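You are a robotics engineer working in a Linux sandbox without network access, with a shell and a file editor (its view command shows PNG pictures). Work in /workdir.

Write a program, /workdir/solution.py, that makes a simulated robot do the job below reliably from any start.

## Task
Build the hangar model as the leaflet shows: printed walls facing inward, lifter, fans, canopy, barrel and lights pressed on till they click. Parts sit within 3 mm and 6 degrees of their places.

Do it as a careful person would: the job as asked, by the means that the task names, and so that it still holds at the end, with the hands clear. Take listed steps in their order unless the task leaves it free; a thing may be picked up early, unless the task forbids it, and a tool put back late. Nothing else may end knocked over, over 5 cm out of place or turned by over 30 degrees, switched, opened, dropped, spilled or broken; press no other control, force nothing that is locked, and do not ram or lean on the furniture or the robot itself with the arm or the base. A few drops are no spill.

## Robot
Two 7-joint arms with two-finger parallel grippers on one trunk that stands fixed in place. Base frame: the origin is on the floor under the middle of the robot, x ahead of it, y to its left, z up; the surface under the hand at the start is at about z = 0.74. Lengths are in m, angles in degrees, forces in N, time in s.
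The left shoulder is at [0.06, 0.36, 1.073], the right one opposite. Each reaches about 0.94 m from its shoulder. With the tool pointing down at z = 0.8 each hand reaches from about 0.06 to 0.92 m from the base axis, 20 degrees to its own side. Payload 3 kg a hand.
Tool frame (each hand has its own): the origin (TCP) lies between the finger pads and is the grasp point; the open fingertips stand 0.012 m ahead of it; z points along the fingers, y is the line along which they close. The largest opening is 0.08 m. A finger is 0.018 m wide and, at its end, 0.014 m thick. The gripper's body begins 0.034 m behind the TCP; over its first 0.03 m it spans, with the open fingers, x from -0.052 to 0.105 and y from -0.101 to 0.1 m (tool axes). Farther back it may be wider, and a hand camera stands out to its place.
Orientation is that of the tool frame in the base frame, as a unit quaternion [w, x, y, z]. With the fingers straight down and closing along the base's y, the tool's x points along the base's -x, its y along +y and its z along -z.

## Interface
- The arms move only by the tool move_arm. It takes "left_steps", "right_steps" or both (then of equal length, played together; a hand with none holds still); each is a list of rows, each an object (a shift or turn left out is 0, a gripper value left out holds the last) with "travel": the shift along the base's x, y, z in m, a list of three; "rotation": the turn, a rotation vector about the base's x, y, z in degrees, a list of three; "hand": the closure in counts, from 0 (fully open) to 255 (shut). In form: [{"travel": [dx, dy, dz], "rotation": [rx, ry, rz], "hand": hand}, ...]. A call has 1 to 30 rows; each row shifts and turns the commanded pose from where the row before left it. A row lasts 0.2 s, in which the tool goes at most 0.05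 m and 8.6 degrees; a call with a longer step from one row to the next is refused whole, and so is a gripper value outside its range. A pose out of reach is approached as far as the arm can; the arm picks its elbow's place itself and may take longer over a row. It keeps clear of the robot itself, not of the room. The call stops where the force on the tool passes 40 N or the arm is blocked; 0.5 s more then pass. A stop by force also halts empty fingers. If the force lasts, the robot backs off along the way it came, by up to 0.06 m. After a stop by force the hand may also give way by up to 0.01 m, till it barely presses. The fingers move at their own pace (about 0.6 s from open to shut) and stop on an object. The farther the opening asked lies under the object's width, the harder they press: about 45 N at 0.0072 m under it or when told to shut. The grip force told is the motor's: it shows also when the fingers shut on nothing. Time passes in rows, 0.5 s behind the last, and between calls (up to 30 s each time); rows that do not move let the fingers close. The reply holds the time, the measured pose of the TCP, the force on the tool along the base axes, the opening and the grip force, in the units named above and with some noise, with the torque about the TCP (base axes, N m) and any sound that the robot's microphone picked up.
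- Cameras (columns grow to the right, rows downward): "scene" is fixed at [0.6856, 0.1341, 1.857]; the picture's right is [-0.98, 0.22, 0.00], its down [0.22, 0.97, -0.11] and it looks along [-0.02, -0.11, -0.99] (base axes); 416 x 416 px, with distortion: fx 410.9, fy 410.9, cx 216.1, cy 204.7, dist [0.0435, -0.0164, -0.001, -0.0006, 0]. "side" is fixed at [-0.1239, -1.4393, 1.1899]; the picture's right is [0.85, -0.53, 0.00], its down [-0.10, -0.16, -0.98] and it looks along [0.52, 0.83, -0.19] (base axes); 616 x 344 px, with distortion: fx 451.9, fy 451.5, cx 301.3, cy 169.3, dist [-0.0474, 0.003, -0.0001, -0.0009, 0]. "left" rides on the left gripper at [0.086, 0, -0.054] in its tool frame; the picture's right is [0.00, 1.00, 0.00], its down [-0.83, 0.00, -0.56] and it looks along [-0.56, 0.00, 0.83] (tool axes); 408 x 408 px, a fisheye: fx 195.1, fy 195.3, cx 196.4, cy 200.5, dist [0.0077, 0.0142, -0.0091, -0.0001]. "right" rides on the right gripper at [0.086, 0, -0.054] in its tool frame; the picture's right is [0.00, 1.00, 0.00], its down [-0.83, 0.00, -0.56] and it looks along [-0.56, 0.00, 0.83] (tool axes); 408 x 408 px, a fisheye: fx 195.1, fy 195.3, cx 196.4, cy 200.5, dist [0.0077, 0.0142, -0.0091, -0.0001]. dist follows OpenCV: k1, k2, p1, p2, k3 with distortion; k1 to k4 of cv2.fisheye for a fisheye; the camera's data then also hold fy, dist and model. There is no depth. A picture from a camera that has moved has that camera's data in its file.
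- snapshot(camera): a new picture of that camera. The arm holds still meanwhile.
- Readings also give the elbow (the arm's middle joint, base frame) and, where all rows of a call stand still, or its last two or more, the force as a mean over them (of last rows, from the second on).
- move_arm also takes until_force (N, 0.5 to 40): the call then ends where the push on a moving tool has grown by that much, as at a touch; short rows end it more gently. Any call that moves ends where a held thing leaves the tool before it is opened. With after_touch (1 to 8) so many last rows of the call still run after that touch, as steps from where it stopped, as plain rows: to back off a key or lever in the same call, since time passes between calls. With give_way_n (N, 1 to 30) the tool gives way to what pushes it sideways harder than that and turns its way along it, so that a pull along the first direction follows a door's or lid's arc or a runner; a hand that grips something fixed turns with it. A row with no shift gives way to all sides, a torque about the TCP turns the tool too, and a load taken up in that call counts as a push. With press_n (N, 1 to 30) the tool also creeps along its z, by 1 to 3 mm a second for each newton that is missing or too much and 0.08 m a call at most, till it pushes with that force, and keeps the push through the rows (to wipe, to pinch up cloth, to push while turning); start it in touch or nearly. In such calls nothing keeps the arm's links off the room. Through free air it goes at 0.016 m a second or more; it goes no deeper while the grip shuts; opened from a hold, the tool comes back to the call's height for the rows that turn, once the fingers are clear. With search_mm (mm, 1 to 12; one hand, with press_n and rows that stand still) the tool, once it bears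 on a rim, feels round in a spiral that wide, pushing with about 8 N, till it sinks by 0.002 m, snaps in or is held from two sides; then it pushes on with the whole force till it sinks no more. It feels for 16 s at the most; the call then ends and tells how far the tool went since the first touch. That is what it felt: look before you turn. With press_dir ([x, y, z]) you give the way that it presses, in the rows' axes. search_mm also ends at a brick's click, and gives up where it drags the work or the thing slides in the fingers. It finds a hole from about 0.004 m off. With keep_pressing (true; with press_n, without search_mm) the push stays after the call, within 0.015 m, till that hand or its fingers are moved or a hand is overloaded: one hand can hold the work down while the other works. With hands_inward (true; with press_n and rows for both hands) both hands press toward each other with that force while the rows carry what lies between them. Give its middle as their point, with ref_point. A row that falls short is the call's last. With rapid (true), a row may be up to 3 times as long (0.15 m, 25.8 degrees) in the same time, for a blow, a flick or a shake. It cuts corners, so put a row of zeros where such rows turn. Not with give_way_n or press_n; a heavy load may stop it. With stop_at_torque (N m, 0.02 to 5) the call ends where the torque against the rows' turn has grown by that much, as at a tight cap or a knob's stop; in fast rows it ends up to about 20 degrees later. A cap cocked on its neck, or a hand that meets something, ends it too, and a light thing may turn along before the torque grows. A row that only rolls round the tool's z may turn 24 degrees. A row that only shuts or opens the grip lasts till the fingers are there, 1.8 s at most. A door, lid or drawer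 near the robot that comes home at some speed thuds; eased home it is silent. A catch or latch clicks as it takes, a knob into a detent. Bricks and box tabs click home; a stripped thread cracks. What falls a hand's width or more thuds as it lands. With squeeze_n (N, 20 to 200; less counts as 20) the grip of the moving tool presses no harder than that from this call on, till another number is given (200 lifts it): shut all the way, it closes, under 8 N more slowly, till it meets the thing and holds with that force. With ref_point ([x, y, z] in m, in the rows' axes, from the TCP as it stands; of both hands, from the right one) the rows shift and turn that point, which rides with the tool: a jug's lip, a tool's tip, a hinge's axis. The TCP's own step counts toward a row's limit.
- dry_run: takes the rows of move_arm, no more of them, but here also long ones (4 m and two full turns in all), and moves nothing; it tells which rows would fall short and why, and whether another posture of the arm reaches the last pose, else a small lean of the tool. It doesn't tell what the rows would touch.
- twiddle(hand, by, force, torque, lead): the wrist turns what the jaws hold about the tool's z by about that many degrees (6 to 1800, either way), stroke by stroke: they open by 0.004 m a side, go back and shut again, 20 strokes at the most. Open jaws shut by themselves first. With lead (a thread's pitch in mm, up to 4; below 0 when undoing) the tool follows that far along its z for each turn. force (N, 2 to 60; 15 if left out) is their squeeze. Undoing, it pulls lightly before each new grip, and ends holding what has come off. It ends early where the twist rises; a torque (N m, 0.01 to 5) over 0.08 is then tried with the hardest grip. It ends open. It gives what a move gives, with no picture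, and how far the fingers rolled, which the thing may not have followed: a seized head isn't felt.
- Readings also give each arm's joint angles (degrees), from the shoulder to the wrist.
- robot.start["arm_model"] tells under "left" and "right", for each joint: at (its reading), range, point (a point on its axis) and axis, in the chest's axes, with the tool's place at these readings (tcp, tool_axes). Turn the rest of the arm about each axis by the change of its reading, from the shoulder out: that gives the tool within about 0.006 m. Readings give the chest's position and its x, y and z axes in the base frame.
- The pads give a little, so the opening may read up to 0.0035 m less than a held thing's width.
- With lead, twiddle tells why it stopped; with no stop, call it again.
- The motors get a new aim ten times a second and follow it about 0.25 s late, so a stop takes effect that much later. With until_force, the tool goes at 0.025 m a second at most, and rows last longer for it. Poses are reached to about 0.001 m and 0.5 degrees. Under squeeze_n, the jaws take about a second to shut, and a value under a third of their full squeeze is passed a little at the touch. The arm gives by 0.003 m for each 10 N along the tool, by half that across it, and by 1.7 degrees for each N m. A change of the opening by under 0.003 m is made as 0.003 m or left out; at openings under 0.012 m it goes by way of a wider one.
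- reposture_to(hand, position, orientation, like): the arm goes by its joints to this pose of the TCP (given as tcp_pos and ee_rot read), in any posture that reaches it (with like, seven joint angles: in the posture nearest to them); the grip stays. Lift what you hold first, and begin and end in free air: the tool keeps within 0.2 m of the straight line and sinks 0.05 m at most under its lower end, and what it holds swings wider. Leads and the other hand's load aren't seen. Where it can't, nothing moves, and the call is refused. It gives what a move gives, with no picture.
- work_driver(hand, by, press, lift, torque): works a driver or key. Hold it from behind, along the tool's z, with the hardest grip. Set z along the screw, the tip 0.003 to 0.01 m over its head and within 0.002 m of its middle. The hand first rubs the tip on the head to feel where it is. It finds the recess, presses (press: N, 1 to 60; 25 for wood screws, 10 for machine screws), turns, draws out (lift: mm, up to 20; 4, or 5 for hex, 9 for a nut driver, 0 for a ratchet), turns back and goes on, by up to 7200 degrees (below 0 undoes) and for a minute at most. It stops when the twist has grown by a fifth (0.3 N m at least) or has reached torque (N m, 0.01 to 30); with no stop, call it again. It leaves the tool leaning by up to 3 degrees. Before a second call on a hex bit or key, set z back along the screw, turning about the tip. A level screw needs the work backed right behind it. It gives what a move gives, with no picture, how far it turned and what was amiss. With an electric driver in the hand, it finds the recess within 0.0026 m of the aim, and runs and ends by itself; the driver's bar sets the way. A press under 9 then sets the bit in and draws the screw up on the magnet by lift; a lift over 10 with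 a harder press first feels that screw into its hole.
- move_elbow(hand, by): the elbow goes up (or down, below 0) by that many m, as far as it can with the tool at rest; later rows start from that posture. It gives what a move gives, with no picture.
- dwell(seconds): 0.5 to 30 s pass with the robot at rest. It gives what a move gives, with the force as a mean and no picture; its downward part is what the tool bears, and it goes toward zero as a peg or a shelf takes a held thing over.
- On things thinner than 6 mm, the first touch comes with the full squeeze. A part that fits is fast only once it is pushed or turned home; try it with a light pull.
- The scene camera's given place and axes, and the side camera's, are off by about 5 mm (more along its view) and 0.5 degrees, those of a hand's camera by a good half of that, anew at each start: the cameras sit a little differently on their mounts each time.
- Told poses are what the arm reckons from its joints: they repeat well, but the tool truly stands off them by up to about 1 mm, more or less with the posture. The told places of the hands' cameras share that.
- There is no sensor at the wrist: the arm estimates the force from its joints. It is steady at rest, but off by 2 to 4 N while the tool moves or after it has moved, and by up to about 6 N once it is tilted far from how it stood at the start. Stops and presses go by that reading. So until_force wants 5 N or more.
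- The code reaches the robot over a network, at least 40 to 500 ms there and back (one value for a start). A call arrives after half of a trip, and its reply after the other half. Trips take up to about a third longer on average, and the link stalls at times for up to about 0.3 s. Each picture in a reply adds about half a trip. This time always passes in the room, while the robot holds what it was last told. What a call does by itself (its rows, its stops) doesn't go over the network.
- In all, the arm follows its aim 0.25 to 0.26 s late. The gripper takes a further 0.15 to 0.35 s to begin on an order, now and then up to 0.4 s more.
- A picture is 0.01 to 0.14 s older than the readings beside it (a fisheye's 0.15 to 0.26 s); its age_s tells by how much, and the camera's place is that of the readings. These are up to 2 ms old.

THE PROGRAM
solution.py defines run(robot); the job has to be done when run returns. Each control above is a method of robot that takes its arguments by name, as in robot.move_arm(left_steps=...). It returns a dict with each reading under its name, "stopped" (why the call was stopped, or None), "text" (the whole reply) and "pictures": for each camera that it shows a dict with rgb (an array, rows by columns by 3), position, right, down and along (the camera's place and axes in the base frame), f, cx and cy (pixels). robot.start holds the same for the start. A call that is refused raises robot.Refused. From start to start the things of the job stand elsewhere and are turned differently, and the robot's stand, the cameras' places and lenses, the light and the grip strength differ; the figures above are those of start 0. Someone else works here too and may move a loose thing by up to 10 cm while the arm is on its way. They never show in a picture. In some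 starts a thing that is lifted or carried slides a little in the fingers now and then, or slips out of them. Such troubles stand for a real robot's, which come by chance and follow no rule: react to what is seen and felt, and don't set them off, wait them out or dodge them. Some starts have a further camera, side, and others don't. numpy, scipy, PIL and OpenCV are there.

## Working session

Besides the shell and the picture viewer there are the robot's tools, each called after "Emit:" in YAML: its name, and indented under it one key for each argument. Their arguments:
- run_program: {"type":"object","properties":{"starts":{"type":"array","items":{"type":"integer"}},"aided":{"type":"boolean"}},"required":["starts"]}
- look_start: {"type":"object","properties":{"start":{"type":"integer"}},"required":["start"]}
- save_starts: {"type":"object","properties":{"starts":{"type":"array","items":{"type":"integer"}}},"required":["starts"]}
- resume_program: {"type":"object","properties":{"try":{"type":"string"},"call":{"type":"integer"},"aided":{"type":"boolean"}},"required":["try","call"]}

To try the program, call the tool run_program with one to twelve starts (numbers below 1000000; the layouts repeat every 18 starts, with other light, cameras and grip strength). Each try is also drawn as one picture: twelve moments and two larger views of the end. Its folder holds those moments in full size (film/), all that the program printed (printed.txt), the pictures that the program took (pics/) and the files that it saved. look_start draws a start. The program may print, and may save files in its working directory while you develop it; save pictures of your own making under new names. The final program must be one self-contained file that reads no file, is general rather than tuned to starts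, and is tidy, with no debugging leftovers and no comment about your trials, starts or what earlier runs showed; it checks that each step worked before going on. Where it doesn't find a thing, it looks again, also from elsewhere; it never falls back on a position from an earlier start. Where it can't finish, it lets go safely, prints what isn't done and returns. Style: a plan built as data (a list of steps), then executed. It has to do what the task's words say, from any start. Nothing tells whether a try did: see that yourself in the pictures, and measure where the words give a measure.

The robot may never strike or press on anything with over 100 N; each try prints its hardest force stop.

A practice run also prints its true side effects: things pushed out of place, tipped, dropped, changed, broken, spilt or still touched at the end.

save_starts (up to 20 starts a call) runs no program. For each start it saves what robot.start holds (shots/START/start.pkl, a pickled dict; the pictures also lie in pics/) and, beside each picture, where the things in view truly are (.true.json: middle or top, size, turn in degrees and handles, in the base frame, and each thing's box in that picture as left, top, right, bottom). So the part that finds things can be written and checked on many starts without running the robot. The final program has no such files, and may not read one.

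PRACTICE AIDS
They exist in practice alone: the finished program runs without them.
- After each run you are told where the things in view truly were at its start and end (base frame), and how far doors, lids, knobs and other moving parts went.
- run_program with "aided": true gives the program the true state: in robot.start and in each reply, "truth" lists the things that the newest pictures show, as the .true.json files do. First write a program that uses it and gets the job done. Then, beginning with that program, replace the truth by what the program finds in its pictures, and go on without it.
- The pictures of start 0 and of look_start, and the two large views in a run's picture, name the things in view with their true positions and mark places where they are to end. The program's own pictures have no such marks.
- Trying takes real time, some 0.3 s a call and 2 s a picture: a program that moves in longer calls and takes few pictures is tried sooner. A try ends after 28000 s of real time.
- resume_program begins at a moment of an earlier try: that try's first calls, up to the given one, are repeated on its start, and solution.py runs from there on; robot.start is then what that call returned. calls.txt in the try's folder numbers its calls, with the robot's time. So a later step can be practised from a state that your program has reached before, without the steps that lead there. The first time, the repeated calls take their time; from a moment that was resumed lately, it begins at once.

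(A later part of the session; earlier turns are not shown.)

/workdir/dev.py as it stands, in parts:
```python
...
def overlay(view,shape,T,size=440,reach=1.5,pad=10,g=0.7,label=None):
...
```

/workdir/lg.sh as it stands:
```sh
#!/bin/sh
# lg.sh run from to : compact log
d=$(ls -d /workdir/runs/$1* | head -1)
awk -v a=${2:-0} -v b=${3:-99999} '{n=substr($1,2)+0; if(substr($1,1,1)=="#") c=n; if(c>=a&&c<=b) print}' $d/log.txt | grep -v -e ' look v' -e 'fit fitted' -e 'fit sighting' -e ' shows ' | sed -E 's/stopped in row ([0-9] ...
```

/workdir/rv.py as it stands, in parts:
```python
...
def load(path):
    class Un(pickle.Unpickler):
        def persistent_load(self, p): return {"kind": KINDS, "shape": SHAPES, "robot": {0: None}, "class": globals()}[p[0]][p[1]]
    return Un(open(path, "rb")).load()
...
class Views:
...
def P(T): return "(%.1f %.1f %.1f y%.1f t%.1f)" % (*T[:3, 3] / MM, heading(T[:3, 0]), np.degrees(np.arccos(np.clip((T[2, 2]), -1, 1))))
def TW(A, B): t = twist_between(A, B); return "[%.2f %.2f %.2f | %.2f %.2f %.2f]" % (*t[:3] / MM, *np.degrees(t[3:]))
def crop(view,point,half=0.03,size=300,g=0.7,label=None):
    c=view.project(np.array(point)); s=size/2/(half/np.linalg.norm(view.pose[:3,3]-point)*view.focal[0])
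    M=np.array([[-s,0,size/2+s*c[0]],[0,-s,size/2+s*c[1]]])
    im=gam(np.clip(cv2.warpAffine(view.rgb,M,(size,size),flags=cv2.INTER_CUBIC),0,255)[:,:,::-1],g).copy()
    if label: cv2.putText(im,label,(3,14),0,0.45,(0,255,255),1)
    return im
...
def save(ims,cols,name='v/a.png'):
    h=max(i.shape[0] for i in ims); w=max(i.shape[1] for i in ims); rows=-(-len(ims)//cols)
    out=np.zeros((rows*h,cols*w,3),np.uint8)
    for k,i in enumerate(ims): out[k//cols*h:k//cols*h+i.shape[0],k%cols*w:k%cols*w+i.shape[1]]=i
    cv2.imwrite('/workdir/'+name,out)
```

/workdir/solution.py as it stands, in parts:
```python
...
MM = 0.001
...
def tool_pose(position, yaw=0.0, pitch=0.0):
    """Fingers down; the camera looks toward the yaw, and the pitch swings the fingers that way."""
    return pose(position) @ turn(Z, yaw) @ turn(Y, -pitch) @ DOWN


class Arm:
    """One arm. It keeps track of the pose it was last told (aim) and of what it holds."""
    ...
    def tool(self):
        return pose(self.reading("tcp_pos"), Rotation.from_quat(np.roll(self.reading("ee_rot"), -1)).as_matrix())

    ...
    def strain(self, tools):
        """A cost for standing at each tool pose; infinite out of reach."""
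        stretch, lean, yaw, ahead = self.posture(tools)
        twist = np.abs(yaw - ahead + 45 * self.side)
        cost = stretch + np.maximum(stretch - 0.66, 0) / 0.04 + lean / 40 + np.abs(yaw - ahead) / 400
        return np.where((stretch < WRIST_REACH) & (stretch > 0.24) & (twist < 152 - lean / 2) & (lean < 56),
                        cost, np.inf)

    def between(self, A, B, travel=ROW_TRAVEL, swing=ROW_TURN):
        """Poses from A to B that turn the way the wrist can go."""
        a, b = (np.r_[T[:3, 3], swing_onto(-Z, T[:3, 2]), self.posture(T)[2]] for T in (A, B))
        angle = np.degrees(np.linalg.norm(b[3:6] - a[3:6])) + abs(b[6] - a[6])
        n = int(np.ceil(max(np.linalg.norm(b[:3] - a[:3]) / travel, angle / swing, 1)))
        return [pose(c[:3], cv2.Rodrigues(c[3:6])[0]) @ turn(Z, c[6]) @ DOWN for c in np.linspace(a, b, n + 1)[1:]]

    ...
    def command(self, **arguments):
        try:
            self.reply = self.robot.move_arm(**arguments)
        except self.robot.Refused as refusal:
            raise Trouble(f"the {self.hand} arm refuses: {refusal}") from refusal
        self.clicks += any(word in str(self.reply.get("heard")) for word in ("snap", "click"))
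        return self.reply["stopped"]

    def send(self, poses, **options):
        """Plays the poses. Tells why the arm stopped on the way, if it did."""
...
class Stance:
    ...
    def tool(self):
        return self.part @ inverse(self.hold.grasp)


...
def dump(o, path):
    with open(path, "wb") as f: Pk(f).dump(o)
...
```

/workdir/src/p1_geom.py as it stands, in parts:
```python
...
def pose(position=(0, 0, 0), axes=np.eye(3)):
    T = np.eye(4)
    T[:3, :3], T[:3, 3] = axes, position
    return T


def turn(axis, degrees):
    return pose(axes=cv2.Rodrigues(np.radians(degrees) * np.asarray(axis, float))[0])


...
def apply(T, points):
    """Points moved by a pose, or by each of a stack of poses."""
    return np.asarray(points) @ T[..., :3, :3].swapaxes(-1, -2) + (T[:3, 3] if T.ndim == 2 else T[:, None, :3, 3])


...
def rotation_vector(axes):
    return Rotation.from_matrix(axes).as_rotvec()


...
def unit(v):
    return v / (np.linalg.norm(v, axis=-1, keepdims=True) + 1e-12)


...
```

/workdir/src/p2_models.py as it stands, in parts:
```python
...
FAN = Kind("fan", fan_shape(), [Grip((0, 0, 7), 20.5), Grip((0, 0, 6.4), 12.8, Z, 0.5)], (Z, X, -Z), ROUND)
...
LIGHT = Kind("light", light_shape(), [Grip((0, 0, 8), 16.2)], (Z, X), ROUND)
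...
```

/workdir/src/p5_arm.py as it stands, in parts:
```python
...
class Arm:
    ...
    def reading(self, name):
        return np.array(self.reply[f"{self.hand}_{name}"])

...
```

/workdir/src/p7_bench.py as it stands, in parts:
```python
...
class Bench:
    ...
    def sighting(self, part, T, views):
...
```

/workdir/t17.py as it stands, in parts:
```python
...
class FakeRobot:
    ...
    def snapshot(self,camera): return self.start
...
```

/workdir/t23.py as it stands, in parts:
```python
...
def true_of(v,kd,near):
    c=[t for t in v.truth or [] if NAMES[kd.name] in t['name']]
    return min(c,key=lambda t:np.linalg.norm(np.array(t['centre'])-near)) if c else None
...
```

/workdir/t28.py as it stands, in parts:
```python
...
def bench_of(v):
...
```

```bash
cd /workdir && grep -h "^#202 \|^#196 " runs/015_start20/log.txt | cut -c1-400;  ./lg.sh 015_start20 184 194 200; python3 - <<'E'
exec(open('rv.py').read())
for r,c in (('015_start20',203),('015_start20',242),('015_start21',191)):
    B=load(f'runs/{r}/trouble{c}.pkl'); a=B.arms[1]
    print(P(a.tool),a.reading('joint angles'),a.reply['text'][:100]); V=Views(r)
    for x in V.raw:
        if c-14<x['call']<c: print('  ',x['call'],x['tag'],P(x['tool']),TW(x['tool'],a.tool))
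E
```

```text
#196     . r move 30 [  0.     0.   -29.03] until_force=30 -> [638.2 -76.9 786.8] F [-1.2, 0.4, 1.4] op30.9   stopped in row 18 (right hand): the force on the tool changed by as much as was asked; the commanded pose now 
#202   . r move 28 [  0.   0. -70.] until_force=35 -> [643.3 -41.5 802.4] F [-0.3, 2.5, 0.9] op0.0  snap stopped in row 21 (right hand): the force on the tool changed by as much as was asked; the commanded pose now 
#184 . r 5 [ 0. 0. -20.57] uf=12 -> [640.2 -75.4 814.1] F [-1.6, 0.7, -1.3] op30.9 
#185 fit sight base (663.0 -39.4 765.6 y-89.9 t0.1) [-0.39 0.20 0.03 | 0.16 0.25 0.06] 0.75
#186 . r 9 [ 0.15 0.22 -14.25] uf=11 -> [640.4 -74.9 799.7] F [-1.4, 1.6, 0.3] op30.9 
#187 fit sight base (663.0 -39.4 765.5 y-89.9 t0.1) [0.05 -0.01 -0.02 | -0.00 -0.02 -0.04] 0.73
#187 slide_in right (639.0 -67.0 765.5 y-89.9 t0.1) 0.006 True
#188 . r 7 [-1.4 -1.16 -5.96] uf=11 -> [638.4 -76.7 794.6] F [-0.3, 0.7, -0.8] op30.9 
#189 . r 9 [ 0.54 0.57 -0.77] uf=11 -> [639.4 -75.8 793.4] F [-1.7, 0.7, -0.7] op30.9 
#190 . r 9 [-0.22 -0.14 0.21] uf=11 -> [639. -75.5 794.2] F [-1.2, 0.7, -0.9] op30.9 
#191 . r 9 [-0. -0.34 -0.27] uf=11 -> [639.3 -76. 793.7] F [1.3, 2.2, -1.8] op30.9 
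#192 . r 16 [ 0. 0. -15.94] uf=8 -> [639.1 -75.5 791.1] F [-1.2, 1.9, 0.2] op30.9 STOP8 force
#194 . r 10 [0. 0. 0.] press_n=10 search_mm=2.5  -> [638. -77.2 790.6] F [-2.3, 0.6, -0.9] op30.9 STOP10 sank
(638.9 -42.6 834.8 y-90.9 t173.7) [ 56.2  39.8 -28.7 105.6  27.7  35.3 -77. ] clock: 502.7
left_tcp_pos: [0.3904, 0.3396, 1.0025]
left_ee_rot: [0.0, -0.001, 1.0, 0.0]
left_ft_for
   193 slide_in (639.1 -75.5 791.1 y-89.8 t179.6) [-33.21 0.17 -43.47 | 6.25 -1.05 1.11]
   197 slide_in (638.2 -76.9 786.8 y-90.6 t178.5) [-35.25 -1.12 -47.30 | 5.19 -0.35 0.28]
(635.5 -46.0 834.1 y-90.3 t172.7) [ 54.4  38.3 -26.5 107.7  26.   32.7 -77. ] clock: 594.8
left_tcp_pos: [0.3904, 0.3397, 1.0025]
left_ee_rot: [0.0, -0.001, 1.0, 0.0]
left_ft_for
   232 slide_in (636.7 -78.2 790.9 y-89.8 t179.5) [-32.51 0.93 -42.98 | 6.82 -1.45 0.55]
   236 slide_in (636.2 -77.4 786.1 y-90.0 t178.3) [-32.61 0.03 -47.19 | 6.25 -0.41 0.33]
(688.2 -43.2 833.3 y-89.9 t173.1) [ 55.2  47.7 -32.9  94.2  34.8  41.2 -82.9] clock: 434.4
left_tcp_pos: [0.3911, 0.3387, 1.0029]
left_ee_rot: [0.001, 0.0, 1.0, 0.002]
left_ft_fo
   178 sight (689.8 -75.8 798.4 y-90.0 t179.0) [-32.00 1.60 -35.45 | 6.48 -3.24 0.06]
   181 slide_in (689.3 -75.3 790.7 y-89.9 t179.5) [-31.74 0.93 -42.87 | 6.32 -2.75 0.11]
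   185 slide_in (687.8 -76.1 785.6 y-89.7 t178.1) [-34.43 -0.92 -46.60 | 6.08 -0.39 0.23]<string>:9: DeprecationWarning: Pickle, copy, and deepcopy support will be removed from itertools in Python 3.14.
```

```bash
cd /workdir; python3 - <<'E' 2>&1 | grep -v Deprec
exec(open('t28.py').read().split("if __name__=='__main__':\n for")[0])
V=Views('015_start18'); ims=[]
for k in (157,158,159,160,166,167,168,169):
    v=V[k]; p=np.array([.68,.156,.859]) if k>162 else np.array([.773,-.035,.856])
    t=true_of(v,LIGHT,p); print(k,v.call,v.tag,P(v.tool),{a:t[a] for a in t if a not in('name','box')})
    ims.append(crop(v,t['centre'],0.025,260,label=str(k)))
print([ (t['centre'],t['tilt']) for t in v.truth if 'rail' in t['name'] or 'base' in t['name']])
save(ims,4)
E
./lg.sh 015_start18 512 521
```

```text
157 511 sight (772.4 -35.3 892.2 y-150.8 t179.3) {'centre': [0.773, -0.036, 0.886], 'size': [0.017, 0.017, 0.02], 'yaw': -68.0, 'tilt': 0, 'foot_top_z': [0.876, 0.896]}
158 513 sight (772.2 -34.4 879.5 y-150.8 t179.6) {'centre': [0.773, -0.035, 0.873], 'size': [0.017, 0.017, 0.02], 'yaw': -68.0, 'tilt': 1, 'foot_top_z': [0.863, 0.883]}
159 518 slide_in (772.5 -34.0 862.0 y-150.8 t179.4) {'centre': [0.773, -0.035, 0.856], 'size': [0.017, 0.017, 0.02], 'yaw': -69.0, 'tilt': 2, 'foot_top_z': [0.846, 0.866]}
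160 521 fit (771.2 -34.5 909.2 y-150.8 t179.7) {'centre': [0.773, -0.035, 0.856], 'size': [0.017, 0.017, 0.02], 'yaw': -69.0, 'tilt': 0, 'foot_top_z': [0.846, 0.866]}
166 542 sight (679.2 157.6 893.6 y149.5 t179.7) {'centre': [0.679, 0.158, 0.887], 'size': [0.017, 0.017, 0.02], 'yaw': -12.0, 'tilt': 0, 'foot_top_z': [0.877, 0.897]}
167 544 sight (679.6 156.2 878.9 y149.5 t179.7) {'centre': [0.68, 0.156, 0.872], 'size': [0.017, 0.017, 0.02], 'yaw': -12.0, 'tilt': 0, 'foot_top_z': [0.862, 0.882]}
168 552 slide_in (681.5 154.9 862.6 y149.5 t179.8) {'centre': [0.681, 0.155, 0.86], 'size': [0.017, 0.017, 0.02], 'yaw': -10.0, 'tilt': 8, 'foot_top_z': [0.849, 0.872]}
169 563 fit (679.8 155.3 909.9 y149.6 t179.3) {'centre': [0.68, 0.156, 0.859], 'size': [0.017, 0.017, 0.02], 'yaw': -11.0, 'tilt': 4, 'foot_top_z': [0.849, 0.87]}
[([0.726, 0.06, 0.841], 0), ([0.714, 0.061, 0.802], 0)]
#512 . r 9 [ -0.56 0.48 -13.39] uf=11 -> [772.2 -34.4 879.5] F [0.0, 1.1, 1.6] op16.0 
#513 fit sight base (712.6 61.6 766.5 y-90.6 t0.1) [-0.16 -0.01 0.12 | 0.01 -0.00 -0.02] 0.68
#513 slide_in right (771.7 -34.1 846.4 y29.4 t0.1) 0.009 True
#514 . r 7 [-0.41 0.48 -6.26] uf=11 -> [772.2 -33.7 873. ] F [-0.2, 0.3, 0.8] op16.0 
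#515 . r 9 [-0.37 -0.2 0.21] uf=11 -> [771.7 -34.2 873.4] F [0.0, 0.2, 0.4] op16.0 
#516 . r 20 [ 0. 0. -19.16] uf=8 -> [772.1 -34.4 868.9] F [0.1, 0.3, 1.7] op16.0 STOP11 force
#517 . r 30 [ 0. 0. -29.03] uf=30 -> [772.5 -34. 862. ] F [0.2, 0.7, 2.7] op16.0 snap STOP27 force
#518 = True 0.7s
#518 let_go right 0.0322
#519 . r 4 [0. 0. 0.] hand=152 -> [771.5 -33.9 861. ] F [0.9, 1.0, 0.5] op32.0 
#520 . r 7 [ 0. 0. 48.] -> [771.2 -34.5 909.2] F [0.2, 0.8, -0.5] op32.0 
#521 = True 0.1s
#521 STEP 15 light(-95, -35, 80) clock 1169
#521 study light(569.5 4.5 750.0 y161.2 t0.0)
```

View /workdir/v/a.png

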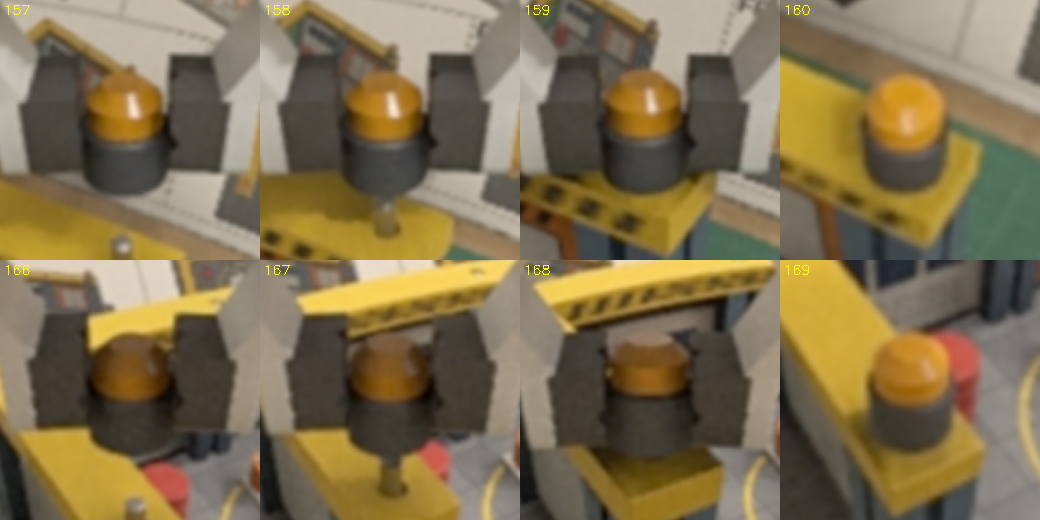

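```bash
cd /workdir && cat > x_press.py <<'E'

import pickle
def run(robot):
    np.set_printoptions(precision=1, suppress=True)
    if robot.start["clock"] < 1: return elbows(robot)
    arm = Arm(robot, "left")
    def say(tag, look=True):
        r = arm.reply; t = ""
        if look:
            t = [(t["centre"], t["tilt"]) for t in robot.snapshot(camera="left")["truth"] if "light" in t["name"] and t["centre"][1] > 0.1]
        print(tag, arm.tool[:3, 3] / MM, arm.reading("ft_force"), r.get("heard"), r["stopped"], t)
    def mv(rows, **k): arm.command(left_steps=rows, **k)
    dn = lambda mm, n: [{"travel": [0, 0, -mm * MM]}] * n
    mv(dn(1, 20), until_force=8); say("touch")
    for f in (15, 22, 30, 30):
        mv([{}] * 6, press_n=f, give_way_n=2); say("press%d" % f)
        if arm.clicks: break
    print(arm.reply["text"][-400:])

def elbows(robot):
    data = []; rng = np.random.default_rng(0)
    arm = Arm(robot, "right")
    def rec(kind, x): data.append((kind, x, arm.reading("joint angles"), arm.reading("elbow"), arm.tool, arm.reply["stopped"]))
    rec("start", robot.start["arm_model"])
    for k in range(40):
        while True:
            T = tool_pose((rng.uniform(0.35, 0.72), rng.uniform(-0.5, -0.05), rng.uniform(0.97, 1.03)), rng.uniform(-180, 180), rng.choice([0, 0, 30, 50, -40]))
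            if arm.strain(T) < 9: break
        poses = arm.between(arm.aim, T); n = rng.choice([3, 30])
        for j in range(0, len(poses), n):
            s = arm.send(poses[j:j + n]); rec("move", poses[j:j + n])
            if s: print(k, s[:150]); break
        if k % 5 == 3:
            arm.send([arm.aim] * 20); rec("still", None)
        if k % 5 == 4:
            arm.reply = robot.move_elbow(hand="right", by=0.2); rec("elbow", arm.reply["text"])
    pickle.dump(data, open("elbow.pkl", "wb"))
E
cat src/p*.py x_press.py > solution.py
```

```text
(no output)
```

Emit:
run_program:
  starts: [23]
  aided: true

```text
start 23: the program ran to its end; ended at 265 s after 143 calls; force stops 0; side effects: none; picture: runs/016_start23/film.png
truly, at the start (base frame, m): grooved pillar middle [0.546, 0.313, 0.751], turned 25.0 degrees; grooved pillar middle [0.639, 0.001, 0.785], turned 54.0 degrees; grooved pillar middle [0.706, 0.194, 0.785], turned -117.0 degrees; grooved pillar middle [0.616, 0.386, 0.785], turned 98.0 degrees; door wall panel middle [0.746, 0.285, 0.79], turned -90.0 degrees; pipe wall panel middle [0.798, 0.285, 0.79], turned -90.0 degrees; window wall panel middle [0.85, 0.285, 0.79], turned -90.0 degrees; corner rail middle [0.836, -0.265, 0.755], turned -90.0 degrees; warning light middle [0.64, -0.088, 0.76], turned -137.0 degrees; warning light middle [0.653, -0.35, 0.76], turned -90.0 degrees; lifter hull middle [0.626, -0.247, 0.763], turned 17.0 degrees; cockpit canopy middle [0.679, -0.385, 0.757], turned 162.0 degrees; fuel barrel middle [0.803, -0.34, 0.765], turned -90.0 degrees; lift fan middle [0.718, -0.29, 0.756], turned -90.0 degrees; lift fan middle [0.71, -0.211, 0.756], turned -75.0 degrees; slotted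 wall holder middle [0.798, 0.285, 0.76], turned -90.0 degrees
truly, at the end (base frame, m): grooved pillar middle [0.546, 0.313, 0.751], turned 25.0 degrees; grooved pillar middle [0.639, 0.001, 0.785], turned 54.0 degrees; grooved pillar middle [0.706, 0.194, 0.785], turned -117.0 degrees; grooved pillar middle [0.616, 0.386, 0.785], turned 98.0 degrees; door wall panel middle [0.746, 0.285, 0.79], turned -90.0 degrees; pipe wall panel middle [0.798, 0.285, 0.79], turned -90.0 degrees; window wall panel middle [0.85, 0.285, 0.79], turned -90.0 degrees; corner rail middle [0.836, -0.265, 0.755], turned -90.0 degrees; warning light middle [0.64, -0.088, 0.76], turned -137.0 degrees; warning light middle [0.653, -0.35, 0.76], turned -90.0 degrees; lifter hull middle [0.626, -0.247, 0.763], turned 17.0 degrees; cockpit canopy middle [0.679, -0.385, 0.757], turned 162.0 degrees; fuel barrel middle [0.803, -0.34, 0.765], turned -90.0 degrees; lift fan middle [0.718, -0.29, 0.756], turned -90.0 degrees; lift fan middle [0.71, -0.211, 0.756], turned -75.0 degrees; slotted wall holder middle [0.798, 0.285, 0.76], turned -90.0 degrees
```

Emit:
resume_program:
  try: "015_start18"
  call: 549
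  aided: true

```text
start 18: the program ran to its end; ended at 1238 s after 7 calls; force stops 0; side effects: hangar light0 is still touched; picture: runs/017_start18/film.png
truly, at the start (base frame, m): grooved pillar middle [0.69, 0.213, 0.785], turned -145.0 degrees; grooved pillar middle [0.925, 0.374, 0.751], turned 65.0 degrees; grooved pillar middle [0.564, 0.348, 0.785], turned -24.0 degrees; grooved pillar middle [0.711, 0.267, 0.785], turned -171.0 degrees; door wall panel middle [0.696, 0.335, 0.79], turned -90.0 degrees; pipe wall panel middle [0.748, 0.335, 0.79], turned -90.0 degrees; window wall panel middle [0.8, 0.335, 0.79], turned -90.0 degrees; corner rail middle [0.903, -0.28, 0.751], turned 5.0 degrees; warning light middle [0.57, 0.004, 0.76], turned -9.0 degrees; warning light middle [0.661, -0.205, 0.76], turned -77.0 degrees; lifter hull middle [0.606, -0.129, 0.763], turned 103.0 degrees; cockpit canopy middle [0.75, -0.328, 0.757], turned 108.0 degrees; fuel barrel middle [0.717, -0.374, 0.751], turned -37.0 degrees; lift fan middle [0.609, -0.292, 0.756], turned 30.0 degrees; lift fan middle [0.604, -0.209, 0.756], turned 130.0 degrees; hangar base middle [0.713, 0.06, 0.802], turned -90.0 degrees
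truly, at the end (base frame, m): grooved pillar middle [0.775, 0.155, 0.801], turned -90.0 degrees; grooved pillar middle [0.773, -0.035, 0.801], turned -1.0 degrees; grooved pillar middle [0.68, 0.156, 0.801], turned 0.0 degrees; grooved pillar middle [0.773, 0.06, 0.801], turned -92.0 degrees; door wall panel middle [0.773, 0.013, 0.8], turned -90.0 degrees; pipe wall panel middle [0.728, 0.155, 0.8], turned -1.0 degrees; window wall panel middle [0.774, 0.108, 0.8], turned -91.0 degrees; corner rail middle [0.726, 0.06, 0.841], turned -90.0 degrees; warning light middle [0.68, 0.156, 0.857], turned -12.0 degrees; warning light middle [0.773, -0.035, 0.856], turned -69.0 degrees; lifter hull middle [0.689, 0.033, 0.779], turned -91.0 degrees; cockpit canopy middle [0.689, 0.029, 0.793], turned -91.0 degrees; fuel barrel middle [0.734, 0.11, 0.781], turned -33.0 degrees; lift fan middle [0.73, 0.05, 0.778], turned -156.0 degrees; lift fan middle [0.649, 0.051, 0.777], turned 127.0 degrees; hangar base middle [0.714, 0.061, 0.802], turned -91.0 degrees
touch [680.1 155.8 869. ] [0.7 0.7 2.8] None stopped in row 9 (left hand): the force on the tool changed by as much as was asked; the commanded pose now lies on the row's line, as far along as the tool got [([0.68, 0.156, 0.862], 1)]
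press15 [679.8 155.7 867.5] [-0.4  0.9 14.1] None None [([0.68, 0.156, 0.861], 1)]
press22 [679.8 155.8 863.8] [ 1.   0.  18.5] snap None [([0.68, 0.156, 0.857], 1)]
11, 0.73, -0.57]
right_moment: [0.03, -0.03, -0.11]
right_opening: 0.032
right_gripper_force: 0.1
right_joint angles: [20.8, -35.6, -18.4, 161.7, -13.2, 53.7, 13.7]
right_elbow: [-0.0431, -0.4271, 1.376]
left joints allow a turn about the tool's z of: [180.0, -160.0]
chest position: [-0.0005, -0.0002, 1.0732]
chest axes: [[1.0, 0.0, 0.0004], [0.0, 1.0, 0.0001], [-0.0004, -0.0001, 1.0]]
heard: snap
```

```bash
cd /workdir; cat > t31.py <<'E'
exec(open('rv.py').read())
np.set_printoptions(precision=1,suppress=True)
D=pickle.load(open('runs/016_start23/elbow.pkl','rb'))
M=D[0][1]['right']; chest=pose((0,0,1.073))
def fk(q,M=M):
    T=chest.copy(); ax=[];pt=[]
    for a,p,d in zip(M['axis'],M['point'],q-np.array(M['at'])):
        ax.append(T[:3,:3]@a); pt.append(apply(T,p)); T=T@pose(p)@turn(a,d)@pose(-np.array(p))
    return T@pose(M['tcp'],np.transpose(M['tool_axes'])),np.array(ax),np.array(pt)
def step(q,G,n=3,W=np.ones(7)):
    for _ in range(n):
        T,ax,pt=fk(q); J=np.r_[np.cross(ax,T[:3,3]-pt).T,ax.T]
        e=np.r_[(G-T)[:3,3],rotation_vector(G[:3,:3]@T[:3,:3].T)]
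        q=q+np.degrees(W*(np.linalg.pinv(J*W)@e))
    return q
def swivel(q):
    T,ax,pt=fk(q); w=unit(pt[5]-pt[0]); e=pt[3]-pt[0]; side=unit(np.cross(Z,w)); return np.degrees(np.arctan2(e@side,e@np.cross(w,side)))
if __name__=='__main__':
  for a,b in zip(D,D[1:]):
    q=a[2]
    if b[0]=='move':
        for G in b[1]: q=step(q,G)
    if b[0]!='move' or len(b[1])>3: print(b[0],len(b[1]) if b[0]=='move' else '',b[2],'sw %.0f -> %.0f pred %.0f'%(swivel(a[2]),swivel(b[2]),swivel(q)),'ey %.0f'%(b[3][1]/MM))
  print(b[1][-300:])
E
python3 t31.py
```

```text
move 24 [  -0.9    3.4   -1.4  130.     0.2   46.7 -188.3] sw 0 -> 0 pred 0 ey -363
move 26 [ 16.5   9.8  -4.2 126.4   9.6  14.  -11.6] sw 0 -> 1 pred 1 ey -327
move 10 [  -8.    -6.7  -16.2  142.8   39.2   48.  -113.4] sw 1 -> -2 pred -2 ey -389
move 18 [   6.2   -2.5   -2.6  127.7   -0.1   54.8 -169.3] sw -2 -> -0 pred -0 ey -356
still  [   6.2   -2.5   -2.7  127.7   -0.1   54.8 -169.3] sw -0 -> -0 pred -0 ey -356
elbow  [  -3.1   20.7   -8.   103.3   24.4  102.2 -156.9] sw 3 -> 3 pred 3 ey -382
move 21 [ 25.6  10.6  -6.  116.5  -8.4  91.8 -11.8] sw 3 -> 1 pred 2 ey -308
move 10 [   5.1  -17.1  -15.4  148.3   -6.1   48.2 -112. ] sw 1 -> -5 pred -5 ey -383
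still  [   5.1  -17.   -15.4  148.2   -6.3   48.3 -111.9] sw -5 -> -5 pred -5 ey -383
elbow  [ -32.1  -20.8    8.9  160.8  -73.8   -0.9 -101.8] sw 3 -> 3 pred 3 ey -330
move 10 [  14.9    0.4   -1.9  136.2   70.1   50.3 -122.4] sw 3 -> 0 pred 0 ey -341
still  [-113.9  -48.1  116.    82.4   43.5   76.3    7.1] sw 44 -> 44 pred 44 ey -153
elbow  [-139.7  -22.7  163.   101.7    7.7   56.8    6.4] sw 37 -> 7 pred 37 ey -253
move 12 [-145.6  -23.1  125.3  112.    59.4   52.6  -94.3] sw 7 -> 19 pred 5 ey -321
move 9 [-121.8  -27.8  101.7  116.6   31.6   61.2  -39.4] sw 19 -> 28 pred 28 ey -265
move 12 [-147.9  -47.8  116.6   90.9   67.7  103.2   34.7] sw 39 -> 42 pred 41 ey -285
still  [-147.8  -47.7  116.5   91.2   67.7  103.    34.6] sw 42 -> 42 pred 42 ey -285
elbow  [-102.5  -16.1  118.4  120.4  -20.3   40.4   79.9] sw 67 -> 15 pred 67 ey -253
move 30 [-124.7   37.9  115.5  143.8  -40.9   61.1   94.1] sw -17 -> -37 pred -37 ey -539
move 30 [-71.6  75.9  97.3 112.6 -41.6 115.  -68.4] sw -36 -> -81 pred -81 ey -622
move 8 [ -63.    81.8   95.4  105.   -36.5  121.2 -114.9] sw -81 -> -86 pred -96 ey -601
still  [ -63.1   81.8   95.4  105.   -36.4  121.1 -114.7] sw -86 -> -86 pred -86 ey -601
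move 11 [-98.1  79.7 112.7 142.3 -65.8  95.2 -89.4] sw -86 -> -83 pred -83 ey -673
elbow  [-125.8   36.6  125.5  146.9  -33.8   61.2 -113.3] sw -83 -> -33 pred -83 ey -521
move 8 [-112.    -8.5  128.5  126.7  -49.6   27.1  -93.6] sw -33 -> 7 pred 7 ey -294
move 18 [-145.7  -43.3  130.9   90.9   76.2   93.9 -131.2] sw 31 -> 31 pred 23 ey -267
still  [-145.7  -43.3  130.9   91.    76.3   93.8 -131.1] sw 31 -> 31 pred 31 ey -267
elbow  [ -84.7  -10.5   78.1  137.6   56.2   47.8 -108.4] sw 16 -> 11 pred 16 ey -312
move 10 [-99.5 -50.7  86.  120.3  53.3  74.5 -21.9] sw 69 -> 54 pred 54 ey -136
move 12 [-124.5  -57.7  110.2   74.3   23.1  108.9  -50.4] sw 54 -> 54 pred 55 ey -171
still  [-124.5  -57.7  110.2   74.4   23.2  108.9  -50.3] sw 54 -> 54 pred 54 ey -171
move 19 [-107.7  -64.8   98.6  123.2   80.9   19.7   -9.9] sw 54 -> 63 pred 62 ey -107
elbow  [-119.4  -29.2  104.1  128.4  -43.6    2.2   83.3] sw 63 -> 29 pred 63 ey -250
move 22 [-93.2  21.3 140.7 145.2 -45.5  83.3 -36.5] sw 23 -> -15 pred -12 ey -418
still  [-130.6   49.9  116.4  165.3  -18.8   44.5  -77. ] sw -45 -> -45 pred -45 ey -574
move 16 [ -39.8   53.6   68.7   74.4  -31.6  107.7 -143.8] sw -45 -> -51 pred -51 ey -475
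elbow  [ -14.4   34.4   23.5   76.3   -3.9  100.6 -161.4] sw -51 -> -14 pred -51 ey -388
gripper_force: 0.1
right_joint angles: [-14.4, 34.4, 23.5, 76.3, -3.9, 100.6, -161.4]
right_elbow: [0.3011, -0.3879, 1.291]
right hand out of reach, approached as far as the arm can: row 1
chest position: [-0.0001, 0.0001, 1.073]
chest axes: [[1.0, 0.0, 0.0], [0.0, 1.0, -0.0001], [0.0, 0.0001, 1.0]]
```

```bash
cd /workdir; ./lg.sh 015_start20 350 380 180; echo; ./lg.sh 015_start21 236 247 180
```

```text
#350 follow fan(644.1 -201.1 750.0 y110.3 t0.0) [v105 v106 v107]
#350 = True 0.6s
#350 = True 0.1s
#350 plan fan(644.1 -200.8 750.0 y117.7 t0.0) (594.1 -60.1 770.7 y-89.8 t0.0) next_transfer
#352 = T1.9 right(644.1 -200.8 765.5 y-77.3 t0.0) c1.1 op36 > right(594.1 -60.1 786.2 y-164.8 t0.0) c0.6 op36 True 0.3s
#352 pick fan(644.1 -200.8 750.0 y117.7 t0.0) right(644.1 -200.8 765.5 y-77.3 t0.0) c1.1 op36
#353 . r 4 [0. 0. 0.] hand=138 -> [ 726.3 -179.3 879.6] F [-1.2, 1.5, 0.1] op36.7 
#354 . r 20 [-82.5 -21.25 -58.37] -> [ 644.4 -200.1 821.2] F [-1.9, 0.8, 0.3] op36.7 
#355 fit resting_pose fan (644.2 -201.2 750.0 y-72.1 t0.1) [0.45 0.07 0.02 | -0.01 0.02 5.22] 0.71
#355 = True 0.1s
#356 . r 22 [ -0.17 -1.14 -52.65] uf=11 -> [ 644.4 -201.3 768.8] F [-0.1, 1.1, -0.6] op36.7 
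#357 . r 4 [-0.17 0.06 -3.25] -> [ 644.2 -201.1 766.4] F [-0.2, 0.5, 0.8] op36.7 
#358 fit resting_pose fan (644.0 -201.2 750.0 y-71.8 t0.1) [-0.06 -0.21 -0.01 | 0.01 0.06 5.54] 0.68
#358 = True 0.1s
#359 . r 4 [0. 0. 0.] hand=255 -> [ 644.2 -201.1 766.4] F [-0.2, 0.6, 0.8] op20.1 
#360 . r 6 [ 0. 0. 25.] -> [ 643.7 -201.4 790.6] F [-0.8, 1.4, -0.8] op20.1 
#360 fit fan(10, -65, 5) right(594.1 -60.1 786.2 y-164.8 t0.0) c0.6 op36
#361 . r 19 [-49.55 141.83 24.32] -> [594. -59. 814.8] F [-0.7, 0.9, -0.1] op20.1 
#362 fit sight base (659.0 -49.6 765.6 y-89.8 t0.1) [-0.18 -0.03 -0.13 | 0.01 0.12 -0.05] 0.74
#363 . r 9 [ -0.06 0.15 -14.94] uf=11 -> [594.4 -59.3 800.2] F [-0.9, 1.9, -0.1] op20.1 
#364 fit sight base (659.1 -49.7 765.6 y-89.8 t0.2) [0.04 0.15 0.02 | 0.02 0.05 0.01] 0.74
#364 slide_in right (594.2 -59.9 770.5 y-164.8 t0.2) 0.006 True
#365 . r 7 [-0.11 -0.69 -5.41] uf=11 -> [593.6 -59.8 794.6] F [-0.2, 0.5, 1.9] op20.1 
#366 . r 9 [ 0.64 -0.14 0.17] uf=11 -> [594.1 -59.7 795.3] F [-1.3, -1.9, 0.6] op20.1 
#367 . r 17 [ 0. 0. -16.51] uf=8 -> [593.9 -59.7 787.8] F [-1.1, -0.5, 0.8] op20.1 snap STOP12 force
#368 . r 30 [ 0. 0. -29.03] uf=30 -> [594.3 -59.6 786.8] F [-5.0, 0.4, 4.7] op20.1 STOP14 force
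#369 = True 0.8s
#369 let_go right 0.0365
#370 . r 4 [0. 0. 0.] hand=138 -> [594.4 -59.7 786.9] F [0.4, 0.3, 0.3] op37.1 
#371 . r 7 [ 0. 0. 48.] -> [594.6 -59.6 833.9] F [-0.5, 0.7, -1.2] op37.1 
#372 = False 0.1s
#373 . r 4 [0. 0. 0.] hand=0 -> [594.6 -59.7 833.8] F [-0.6, 0.7, -1.2] op79.9 
#374 . r 9 [ 70.35 -52.28 -6.01] -> [ 665.2 -111.8 827.9] F [-0.1, 0.4, 1.2] op79.9 
#376 . r 11 [-78.27 139.72 0. ] -> [586.7 27.7 828.1] F [0.1, 1.3, -0.7] op79.9 
#378 . r 11 [ 82.2 -45.66 31.8 ] -> [668.9 -18.2 859.8] F [-0.1, 1.4, -0.2] op79.9 
#379 = False 0.2s
#379 TROUBLE the fan doesn't sit in its place
#379 free_hands
#379 look_at_base
#380 . r 8 [-16.16 12.26 69.72] -> [653.1 -5.7 929.6] F [-1.4, 0.3, -0.8] op79.9 

#236 = T2.1 right(664.3 -215.0 769.6 y-160.4 t0.0) c0.6 op36 > right(727.5 -52.2 790.2 y0.7 t0.2) c1.1 op36 True 0.2s
#236 pick fan(664.3 -214.9 750.1 y79.6 t0.0) right(664.3 -215.0 769.6 y-160.4 t0.0) c0.6 op36
#237 . r 4 [0. 0. 0.] hand=138 -> [ 746.7 -196.8 829.4] F [-0.8, -0.8, -0.4] op37.0 
#238 . r 10 [-82.95 -18.36 -20.92] -> [ 663.1 -215.1 808.9] F [-1.0, -0.9, 0.8] op37.0 
#239 fit resting_pose fan (664.0 -215.0 750.1 y26.8 t0.0) [-0.27 0.05 0.01 | 0.01 -0.02 7.21] 0.69
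#239 = True 0.1s
#240 . r 17 [ 0.92 0.11 -36.27] uf=11 -> [ 664.7 -214.5 772.4] F [0.5, -0.4, -0.7] op37.0 
#241 . r 4 [-0.68 -0.49 -2.77] -> [ 664.4 -215.3 770.2] F [1.6, 0.2, 0.0] op37.0 
#242 fit resting_pose fan (664.1 -215.0 750.3 y23.0 t0.1) [0.01 -0.05 0.19 | 0.00 -0.06 3.42] 0.66
#242 = True 0.1s
#243 . r 4 [0. 0. 0.] hand=255 -> [ 664.2 -215. 770.1] F [-0.1, -0.4, -0.2] op19.5 
#244 . r 6 [ 0. 0. 25.] -> [ 663.9 -215.6 794.4] F [0.7, -0.3, -1.3] op19.5 
#244 fit fan(10, 17, 5) right(727.5 -52.2 790.2 y0.7 t0.2) c1.1 op36
#245 . r 29 [ 62.74 163.11 23.7 ] -> [ 664.8 -211.9 834.2] F [-0.8, -1.4, -1.3] op0.0 STOP4 the held thing left the tool; the commanded pose is now the measured one
#245 TROUBLE the right arm: STOP4 the held thing left the tool; the commanded pose is now the measured one
#245 free_hands
#245 look_at_base
#246 . r 15 [ 40.93 209.99 94.84] -> [704.9 -1.8 928.5] F [-0.9, 0.4, -0.5] op0.0 
#247 study fan(685.3 -377.0 750.0 y142.2 t0.0)
```

```bash
cd /workdir; grep -E "^#(372|379) " runs/015_start20/log.txt | cut -c1-200; python3 - <<'E' 2>&1 | grep -v Deprec
exec(open('t28.py').read().split("if __name__=='__main__':\n for")[0])
V=Views('015_start20'); ims=[]
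for k in range(len(V)):
  if 369<=V.raw[k]['call']<=379:
    v=V[k]; b=bench_of(v)
    if v.held: continue
    p=min(b.parts,key=lambda p:np.linalg.norm(p.centre-(.594,-.06,.777))); t=true_of(v,FAN,p.centre); s=b.sighting(p,p.pose,[v])
    print(k,v.call,t['centre'],t['tilt'],s.paint,s.edges,[t['centre'] for t in v.truth if 'hull' in t['name'] or 'base' in t['name']],[t['yaw'] for t in v.truth if 'hull' in t['name'] or 'base' in t['name']])
    ims.append(overlay(v,FAN.shape,p.pose,260,pad=25))
save(ims,4)
E
./lg.sh 015_start21 247 275 150 | grep -v ' \. r '
```

```text
#372   look v113
#372   shows fan(594.2 -59.9 770.5 y-164.8 t0.2) (594.2 -59.9 770.5 y-164.8 t0.2) [v113]
#372     fit sighting fan (594.2 -60.0 770.5 y-164.8 t0.2) [0.04 0.05 -0.03 | -0.00 0.01 0.00] 0.24
#372   = False 0.1s
#379   look v116
#379   shows fan(594.2 -59.9 770.5 y-164.8 t0.2) (594.2 -59.9 770.5 y-164.8 t0.2) [v114 v115 v116]
#379     fit sighting fan (594.1 -59.7 770.5 y-164.8 t0.1) [0.02 -0.27 -0.04 | 0.04 0.00 -0.00] 0.26
#379   = False 0.2s
#379   TROUBLE the fan doesn't sit in its place
#379 free_hands
#379 look_at_base
113 372 [0.593, -0.057, 0.778] 1 0.23649156251985384 0.2377222057575343 [[0.634, -0.075, 0.779], [0.659, -0.047, 0.802]] [-91.0, -91.0]
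114 375 [0.593, -0.057, 0.778] 1 0.3074726817687792 0.24517009287132185 [[0.634, -0.075, 0.779], [0.659, -0.047, 0.802]] [-91.0, -91.0]
115 377 [0.593, -0.057, 0.778] 1 0.3023857362250982 0.26653712630194726 [[0.634, -0.075, 0.779], [0.659, -0.047, 0.802]] [-91.0, -91.0]
116 379 [0.593, -0.057, 0.778] 1 0.14023382986561836 0.23724637657898784 [[0.634, -0.075, 0.779], [0.659, -0.047, 0.802]] [-91.0, -91.0]
#247 study fan(685.3 -377.0 750.0 y142.2 t0.0)
#254 follow fan(685.3 -377.0 750.0 y142.2 t0.0) [v81 v82 v83]
#254 = True 0.6s
#254 = True 0.1s
#254 = True 0.1s
#254 = True 0.1s
#254 = True 0.1s
#254 plan fan(685.3 -376.9 750.1 y106.0 t0.0) (726.8 -52.7 769.7 y-89.6 t0.2) next_transfer
#256 = T2.2 right(685.3 -377.0 765.6 y166.0 t0.0) c0.6 op36 > right(726.8 -52.8 785.2 y0.4 t0.2) c1.5 op36 True 0.2s
#256 pick fan(685.3 -376.9 750.1 y106.0 t0.0) right(685.3 -377.0 765.6 y166.0 t0.0) c0.6 op36
#259 fit resting_pose fan (685.2 -377.2 750.1 y-13.4 t0.0) [-0.07 -0.30 0.01 | -0.00 0.00 0.57] 0.63
#259 = True 0.1s
#262 fit resting_pose fan (685.2 -377.1 750.0 y-9.4 t0.0) [0.05 0.10 -0.10 | 0.01 -0.01 4.53] 0.62
#262 = True 0.1s
#264 fit fan(10, 17, 5) right(726.8 -52.8 785.2 y0.4 t0.2) c1.5 op36
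#267 fit sight base (709.3 -43.2 766.0 y-89.7 t0.0) [0.34 -0.39 1.34 | -0.08 -0.17 -0.02] 0.69
#269 fit sight base (709.3 -43.2 766.2 y-89.6 t0.0) [0.05 -0.10 0.16 | -0.00 0.00 0.02] 0.69
#269 slide_in right (726.3 -53.1 771.2 y-179.6 t0.0) 0.006 True
#273 = True 0.7s
#273 let_go right 0.0365
```

View /workdir/v/a.png

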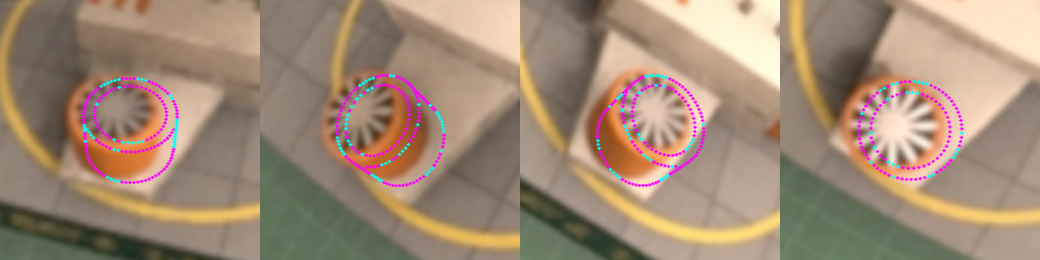

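```bash
cd /workdir && python3 - <<'E' 2>&1 | grep -v Deprec
exec(open('t28.py').read().split("if __name__=='__main__':\n for")[0])
V=Views('015_start20')
for k in (110,111,112,113): print(V.raw[k]['call'],[(t['centre'],t['yaw']) for t in V.raw[k]['truth'] if 'base' in t['name'] or 'fan' in t['name']])
E
./lg.sh 015_start21 338 370 150 | grep -v -e '= True' -e resting_pose; echo; ./lg.sh 015_start31 225 243 150 | grep -v ' \. l'
```

```text
362 [([0.594, -0.059, 0.805], -121.0), ([0.676, -0.06, 0.778], -67.0), ([0.659, -0.05, 0.802], -90.0)]
364 [([0.595, -0.059, 0.79], -121.0), ([0.676, -0.06, 0.778], -67.0), ([0.659, -0.05, 0.802], -90.0)]
369 [([0.594, -0.06, 0.777], -121.0), ([0.676, -0.06, 0.778], -67.0), ([0.659, -0.05, 0.802], -90.0)]
372 [([0.593, -0.057, 0.778], -122.0), ([0.675, -0.058, 0.778], -67.0), ([0.659, -0.047, 0.802], -91.0)]
#339 = T2.0 right(432.5 -264.4 759.7 y178.5 t0.0) c0.4 op36 > right(686.4 -74.6 805.3 y-89.5 t0.1) c1.2 op36 True 0.1s
#339 pick canopy(432.5 -264.4 740.2 y178.5 t0.0) right(432.5 -264.4 759.7 y178.5 t0.0) c0.4 op36
#340 . r 4 [0. 0. 0.] hand=140 -> [ 515.2 -244.9 803.3] F [-0.1, -1.1, -0.8] op35.6 
#341 . r 9 [-82.19 -22.63 -4.29] -> [ 432.3 -266.9 799.9] F [-0.4, 0.1, -0.9] op35.6 
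#343 . r 17 [ -0.42 2.39 -37.2 ] uf=11 -> [ 432.5 -264.4 762.3] F [0.0, -1.9, -0.3] op35.6 
#344 . r 4 [-0.62 -0.11 -2.6 ] -> [ 432.4 -264.5 759.4] F [0.3, -0.8, -0.2] op35.6 
#346 . r 4 [0. 0. 0.] hand=255 -> [ 432.4 -264.3 759.4] F [0.7, -0.6, 0.1] op19.1 
#347 . r 6 [ 0. 0. 25.] -> [ 431.9 -264.6 784.4] F [-1.0, -0.5, -0.9] op19.1 
#347 fit canopy(31.5, -24, 20) right(686.4 -74.6 805.3 y-89.5 t0.1) c1.2 op36
#348 . r 19 [254.93 187.96 50.01] -> [686. -76.7 834.4] F [-0.5, 0.0, -0.7] op19.1 
#349 . r 1 [ 0. 0. -2.29] uf=12 -> [686.1 -76.7 832. ] F [0.1, -0.6, 1.2] op19.1 
#350 fit sight base (710.1 -42.8 765.4 y-89.6 t0.1) [0.02 -0.00 -0.50 | 0.05 0.00 -0.12] 0.73
#351 . r 9 [ -0.06 0.05 -14.45] uf=11 -> [686. -76.3 817.8] F [-0.2, -2.5, 0.3] op19.1 
#352 fit sight base (710.0 -42.8 765.5 y-89.6 t0.2) [-0.09 -0.18 0.11 | 0.09 -0.04 0.00] 0.74
#352 slide_in right (686.1 -74.4 785.4 y-89.6 t0.2) 0.006 True
#353 . r 7 [ 0.21 2.17 -5.52] uf=11 -> [686.3 -74.5 812.5] F [-1.4, -0.4, 1.6] op19.1 
#354 . r 9 [-0.17 0.43 -0.2 ] uf=11 -> [686.3 -74.3 812.6] F [-0.7, 0.0, 0.7] op19.1 
#355 . r 17 [ 0. 0. -16.32] uf=8 -> [686.4 -74. 811.1] F [-0.2, 0.1, 0.6] op19.1 STOP7 force
#357 . r 10 [0. 0. 0.] press_n=10 search_mm=2.5  -> [682.5 -76.1 808.7] F [0.3, -1.0, 0.2] op19.1 STOP10 sank
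#358 . r 13 [ 0. 0. -12.41] uf=8 -> [682.5 -76.1 808.7] F [0.7, -1.3, 0.3] op19.1 STOP5 force
#359 . r 30 [ 0. 0. -29.03] uf=30 -> [682.8 -75.9 805.5] F [-0.4, -1.7, 1.2] op19.1 snap STOP18 force
#360 let_go right 0.036
#361 . r 4 [0. 0. 0.] hand=140 -> [682.8 -75.9 804.5] F [-1.1, -0.5, -0.4] op36.0 
#362 . r 7 [ 0. 0. 48.] -> [682.9 -75.9 852.9] F [-0.7, 0.5, -0.3] op36.0 
#363 STEP 5 base(0, 0, 0) clock 772
#363 draw_nearer base(0, 0, 0)
#363 plan base(710.0 -42.8 765.5 y-89.6 t0.2) (680.4 -21.3 765.5 y-89.6 t0.2) direct
#364 . r 22 [-292.56 -263.68 149.5 ] -> [ 389.8 -339.9 1002.7] F [1.9, -0.4, -1.1] op36.0 ELBOW[-0.0311, -0.5181, 1.344] 
#366 = T1.3 left(674.2 52.0 826.0 y-179.6 t0.2) c0.7 op22 > left(644.6 73.4 826.0 y-179.6 t0.2) c0.6 op22 True 0.3s
#367 . l 4 [0. 0. 0.] hand=183 -> [ 391. 338.8 1003.1] F [-0.3, -0.2, -0.2] op22.8 
#368 . l 26 [ 284.53 -288.27 -122.48] -> [675. 50.5 880.1] F [-0.4, -0.8, -0.2] op22.8 
#369 TROUBLE the base isn't where it was
#369 free_hands
#369 look_at_base
#370 . l 21 [-284.53 288.27 122.48] -> [ 391. 338.4 1002.8] F [1.3, -1.2, -0.1] op22.8 

#225 . r 7 [ 0. 0. 48.] -> [739.7 -22.1 852.8] F [1.6, 0.5, -2.2] op35.9 
#226 = True 0.1s
#226 STEP 5 base(0, 0, 0) clock 495
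#226 draw_nearer base(0, 0, 0)
#226 put_aside pillar(738.9 170.7 749.9 y81.6 t0.0) (724.2 27.9 765.6 y-90.1 t0.1)
#226 study pillar(738.9 170.7 749.9 y81.6 t0.0)
#228 . r 24 [-350.06 -317.78 149.3 ] -> [ 389.8 -340. 1002.1] F [1.5, 3.1, 0.5] op35.9 
#234 follow pillar(738.9 170.7 749.9 y81.6 t0.0) [v72 v73 v74]
#234 = True 0.9s
#234 = True 0.1s
#234 = True 0.1s
#234 plan pillar(738.9 170.9 750.0 y81.6 t0.0) (724.2 27.9 765.6 y-90.1 t0.1) aside
#236 = T2.5 left(738.9 170.9 810.5 y-98.4 t0.0) c0.9 op38 > left(435.0 44.1 801.0 y135.0 t0.0) c0.4 op38 False 1.0s
#236 pick pillar(738.9 170.9 750.0 y81.6 t0.0) left(738.9 170.9 810.5 y-98.4 t0.0) c0.9 op38
#239 fit resting_pose pillar (738.6 170.7 750.0 y81.7 t0.0) [-0.20 0.22 0.04 | -0.00 -0.00 0.11] 0.77
#239 = True 0.1s
#242 fit resting_pose pillar (738.6 170.6 750.2 y81.8 t0.0) [-0.14 -0.00 0.16 | -0.00 -0.00 0.03] 0.77
#242 = False 0.1s
#242 TROUBLE the pillar isn't where it was
#242 free_hands
#243 look_at_base
```

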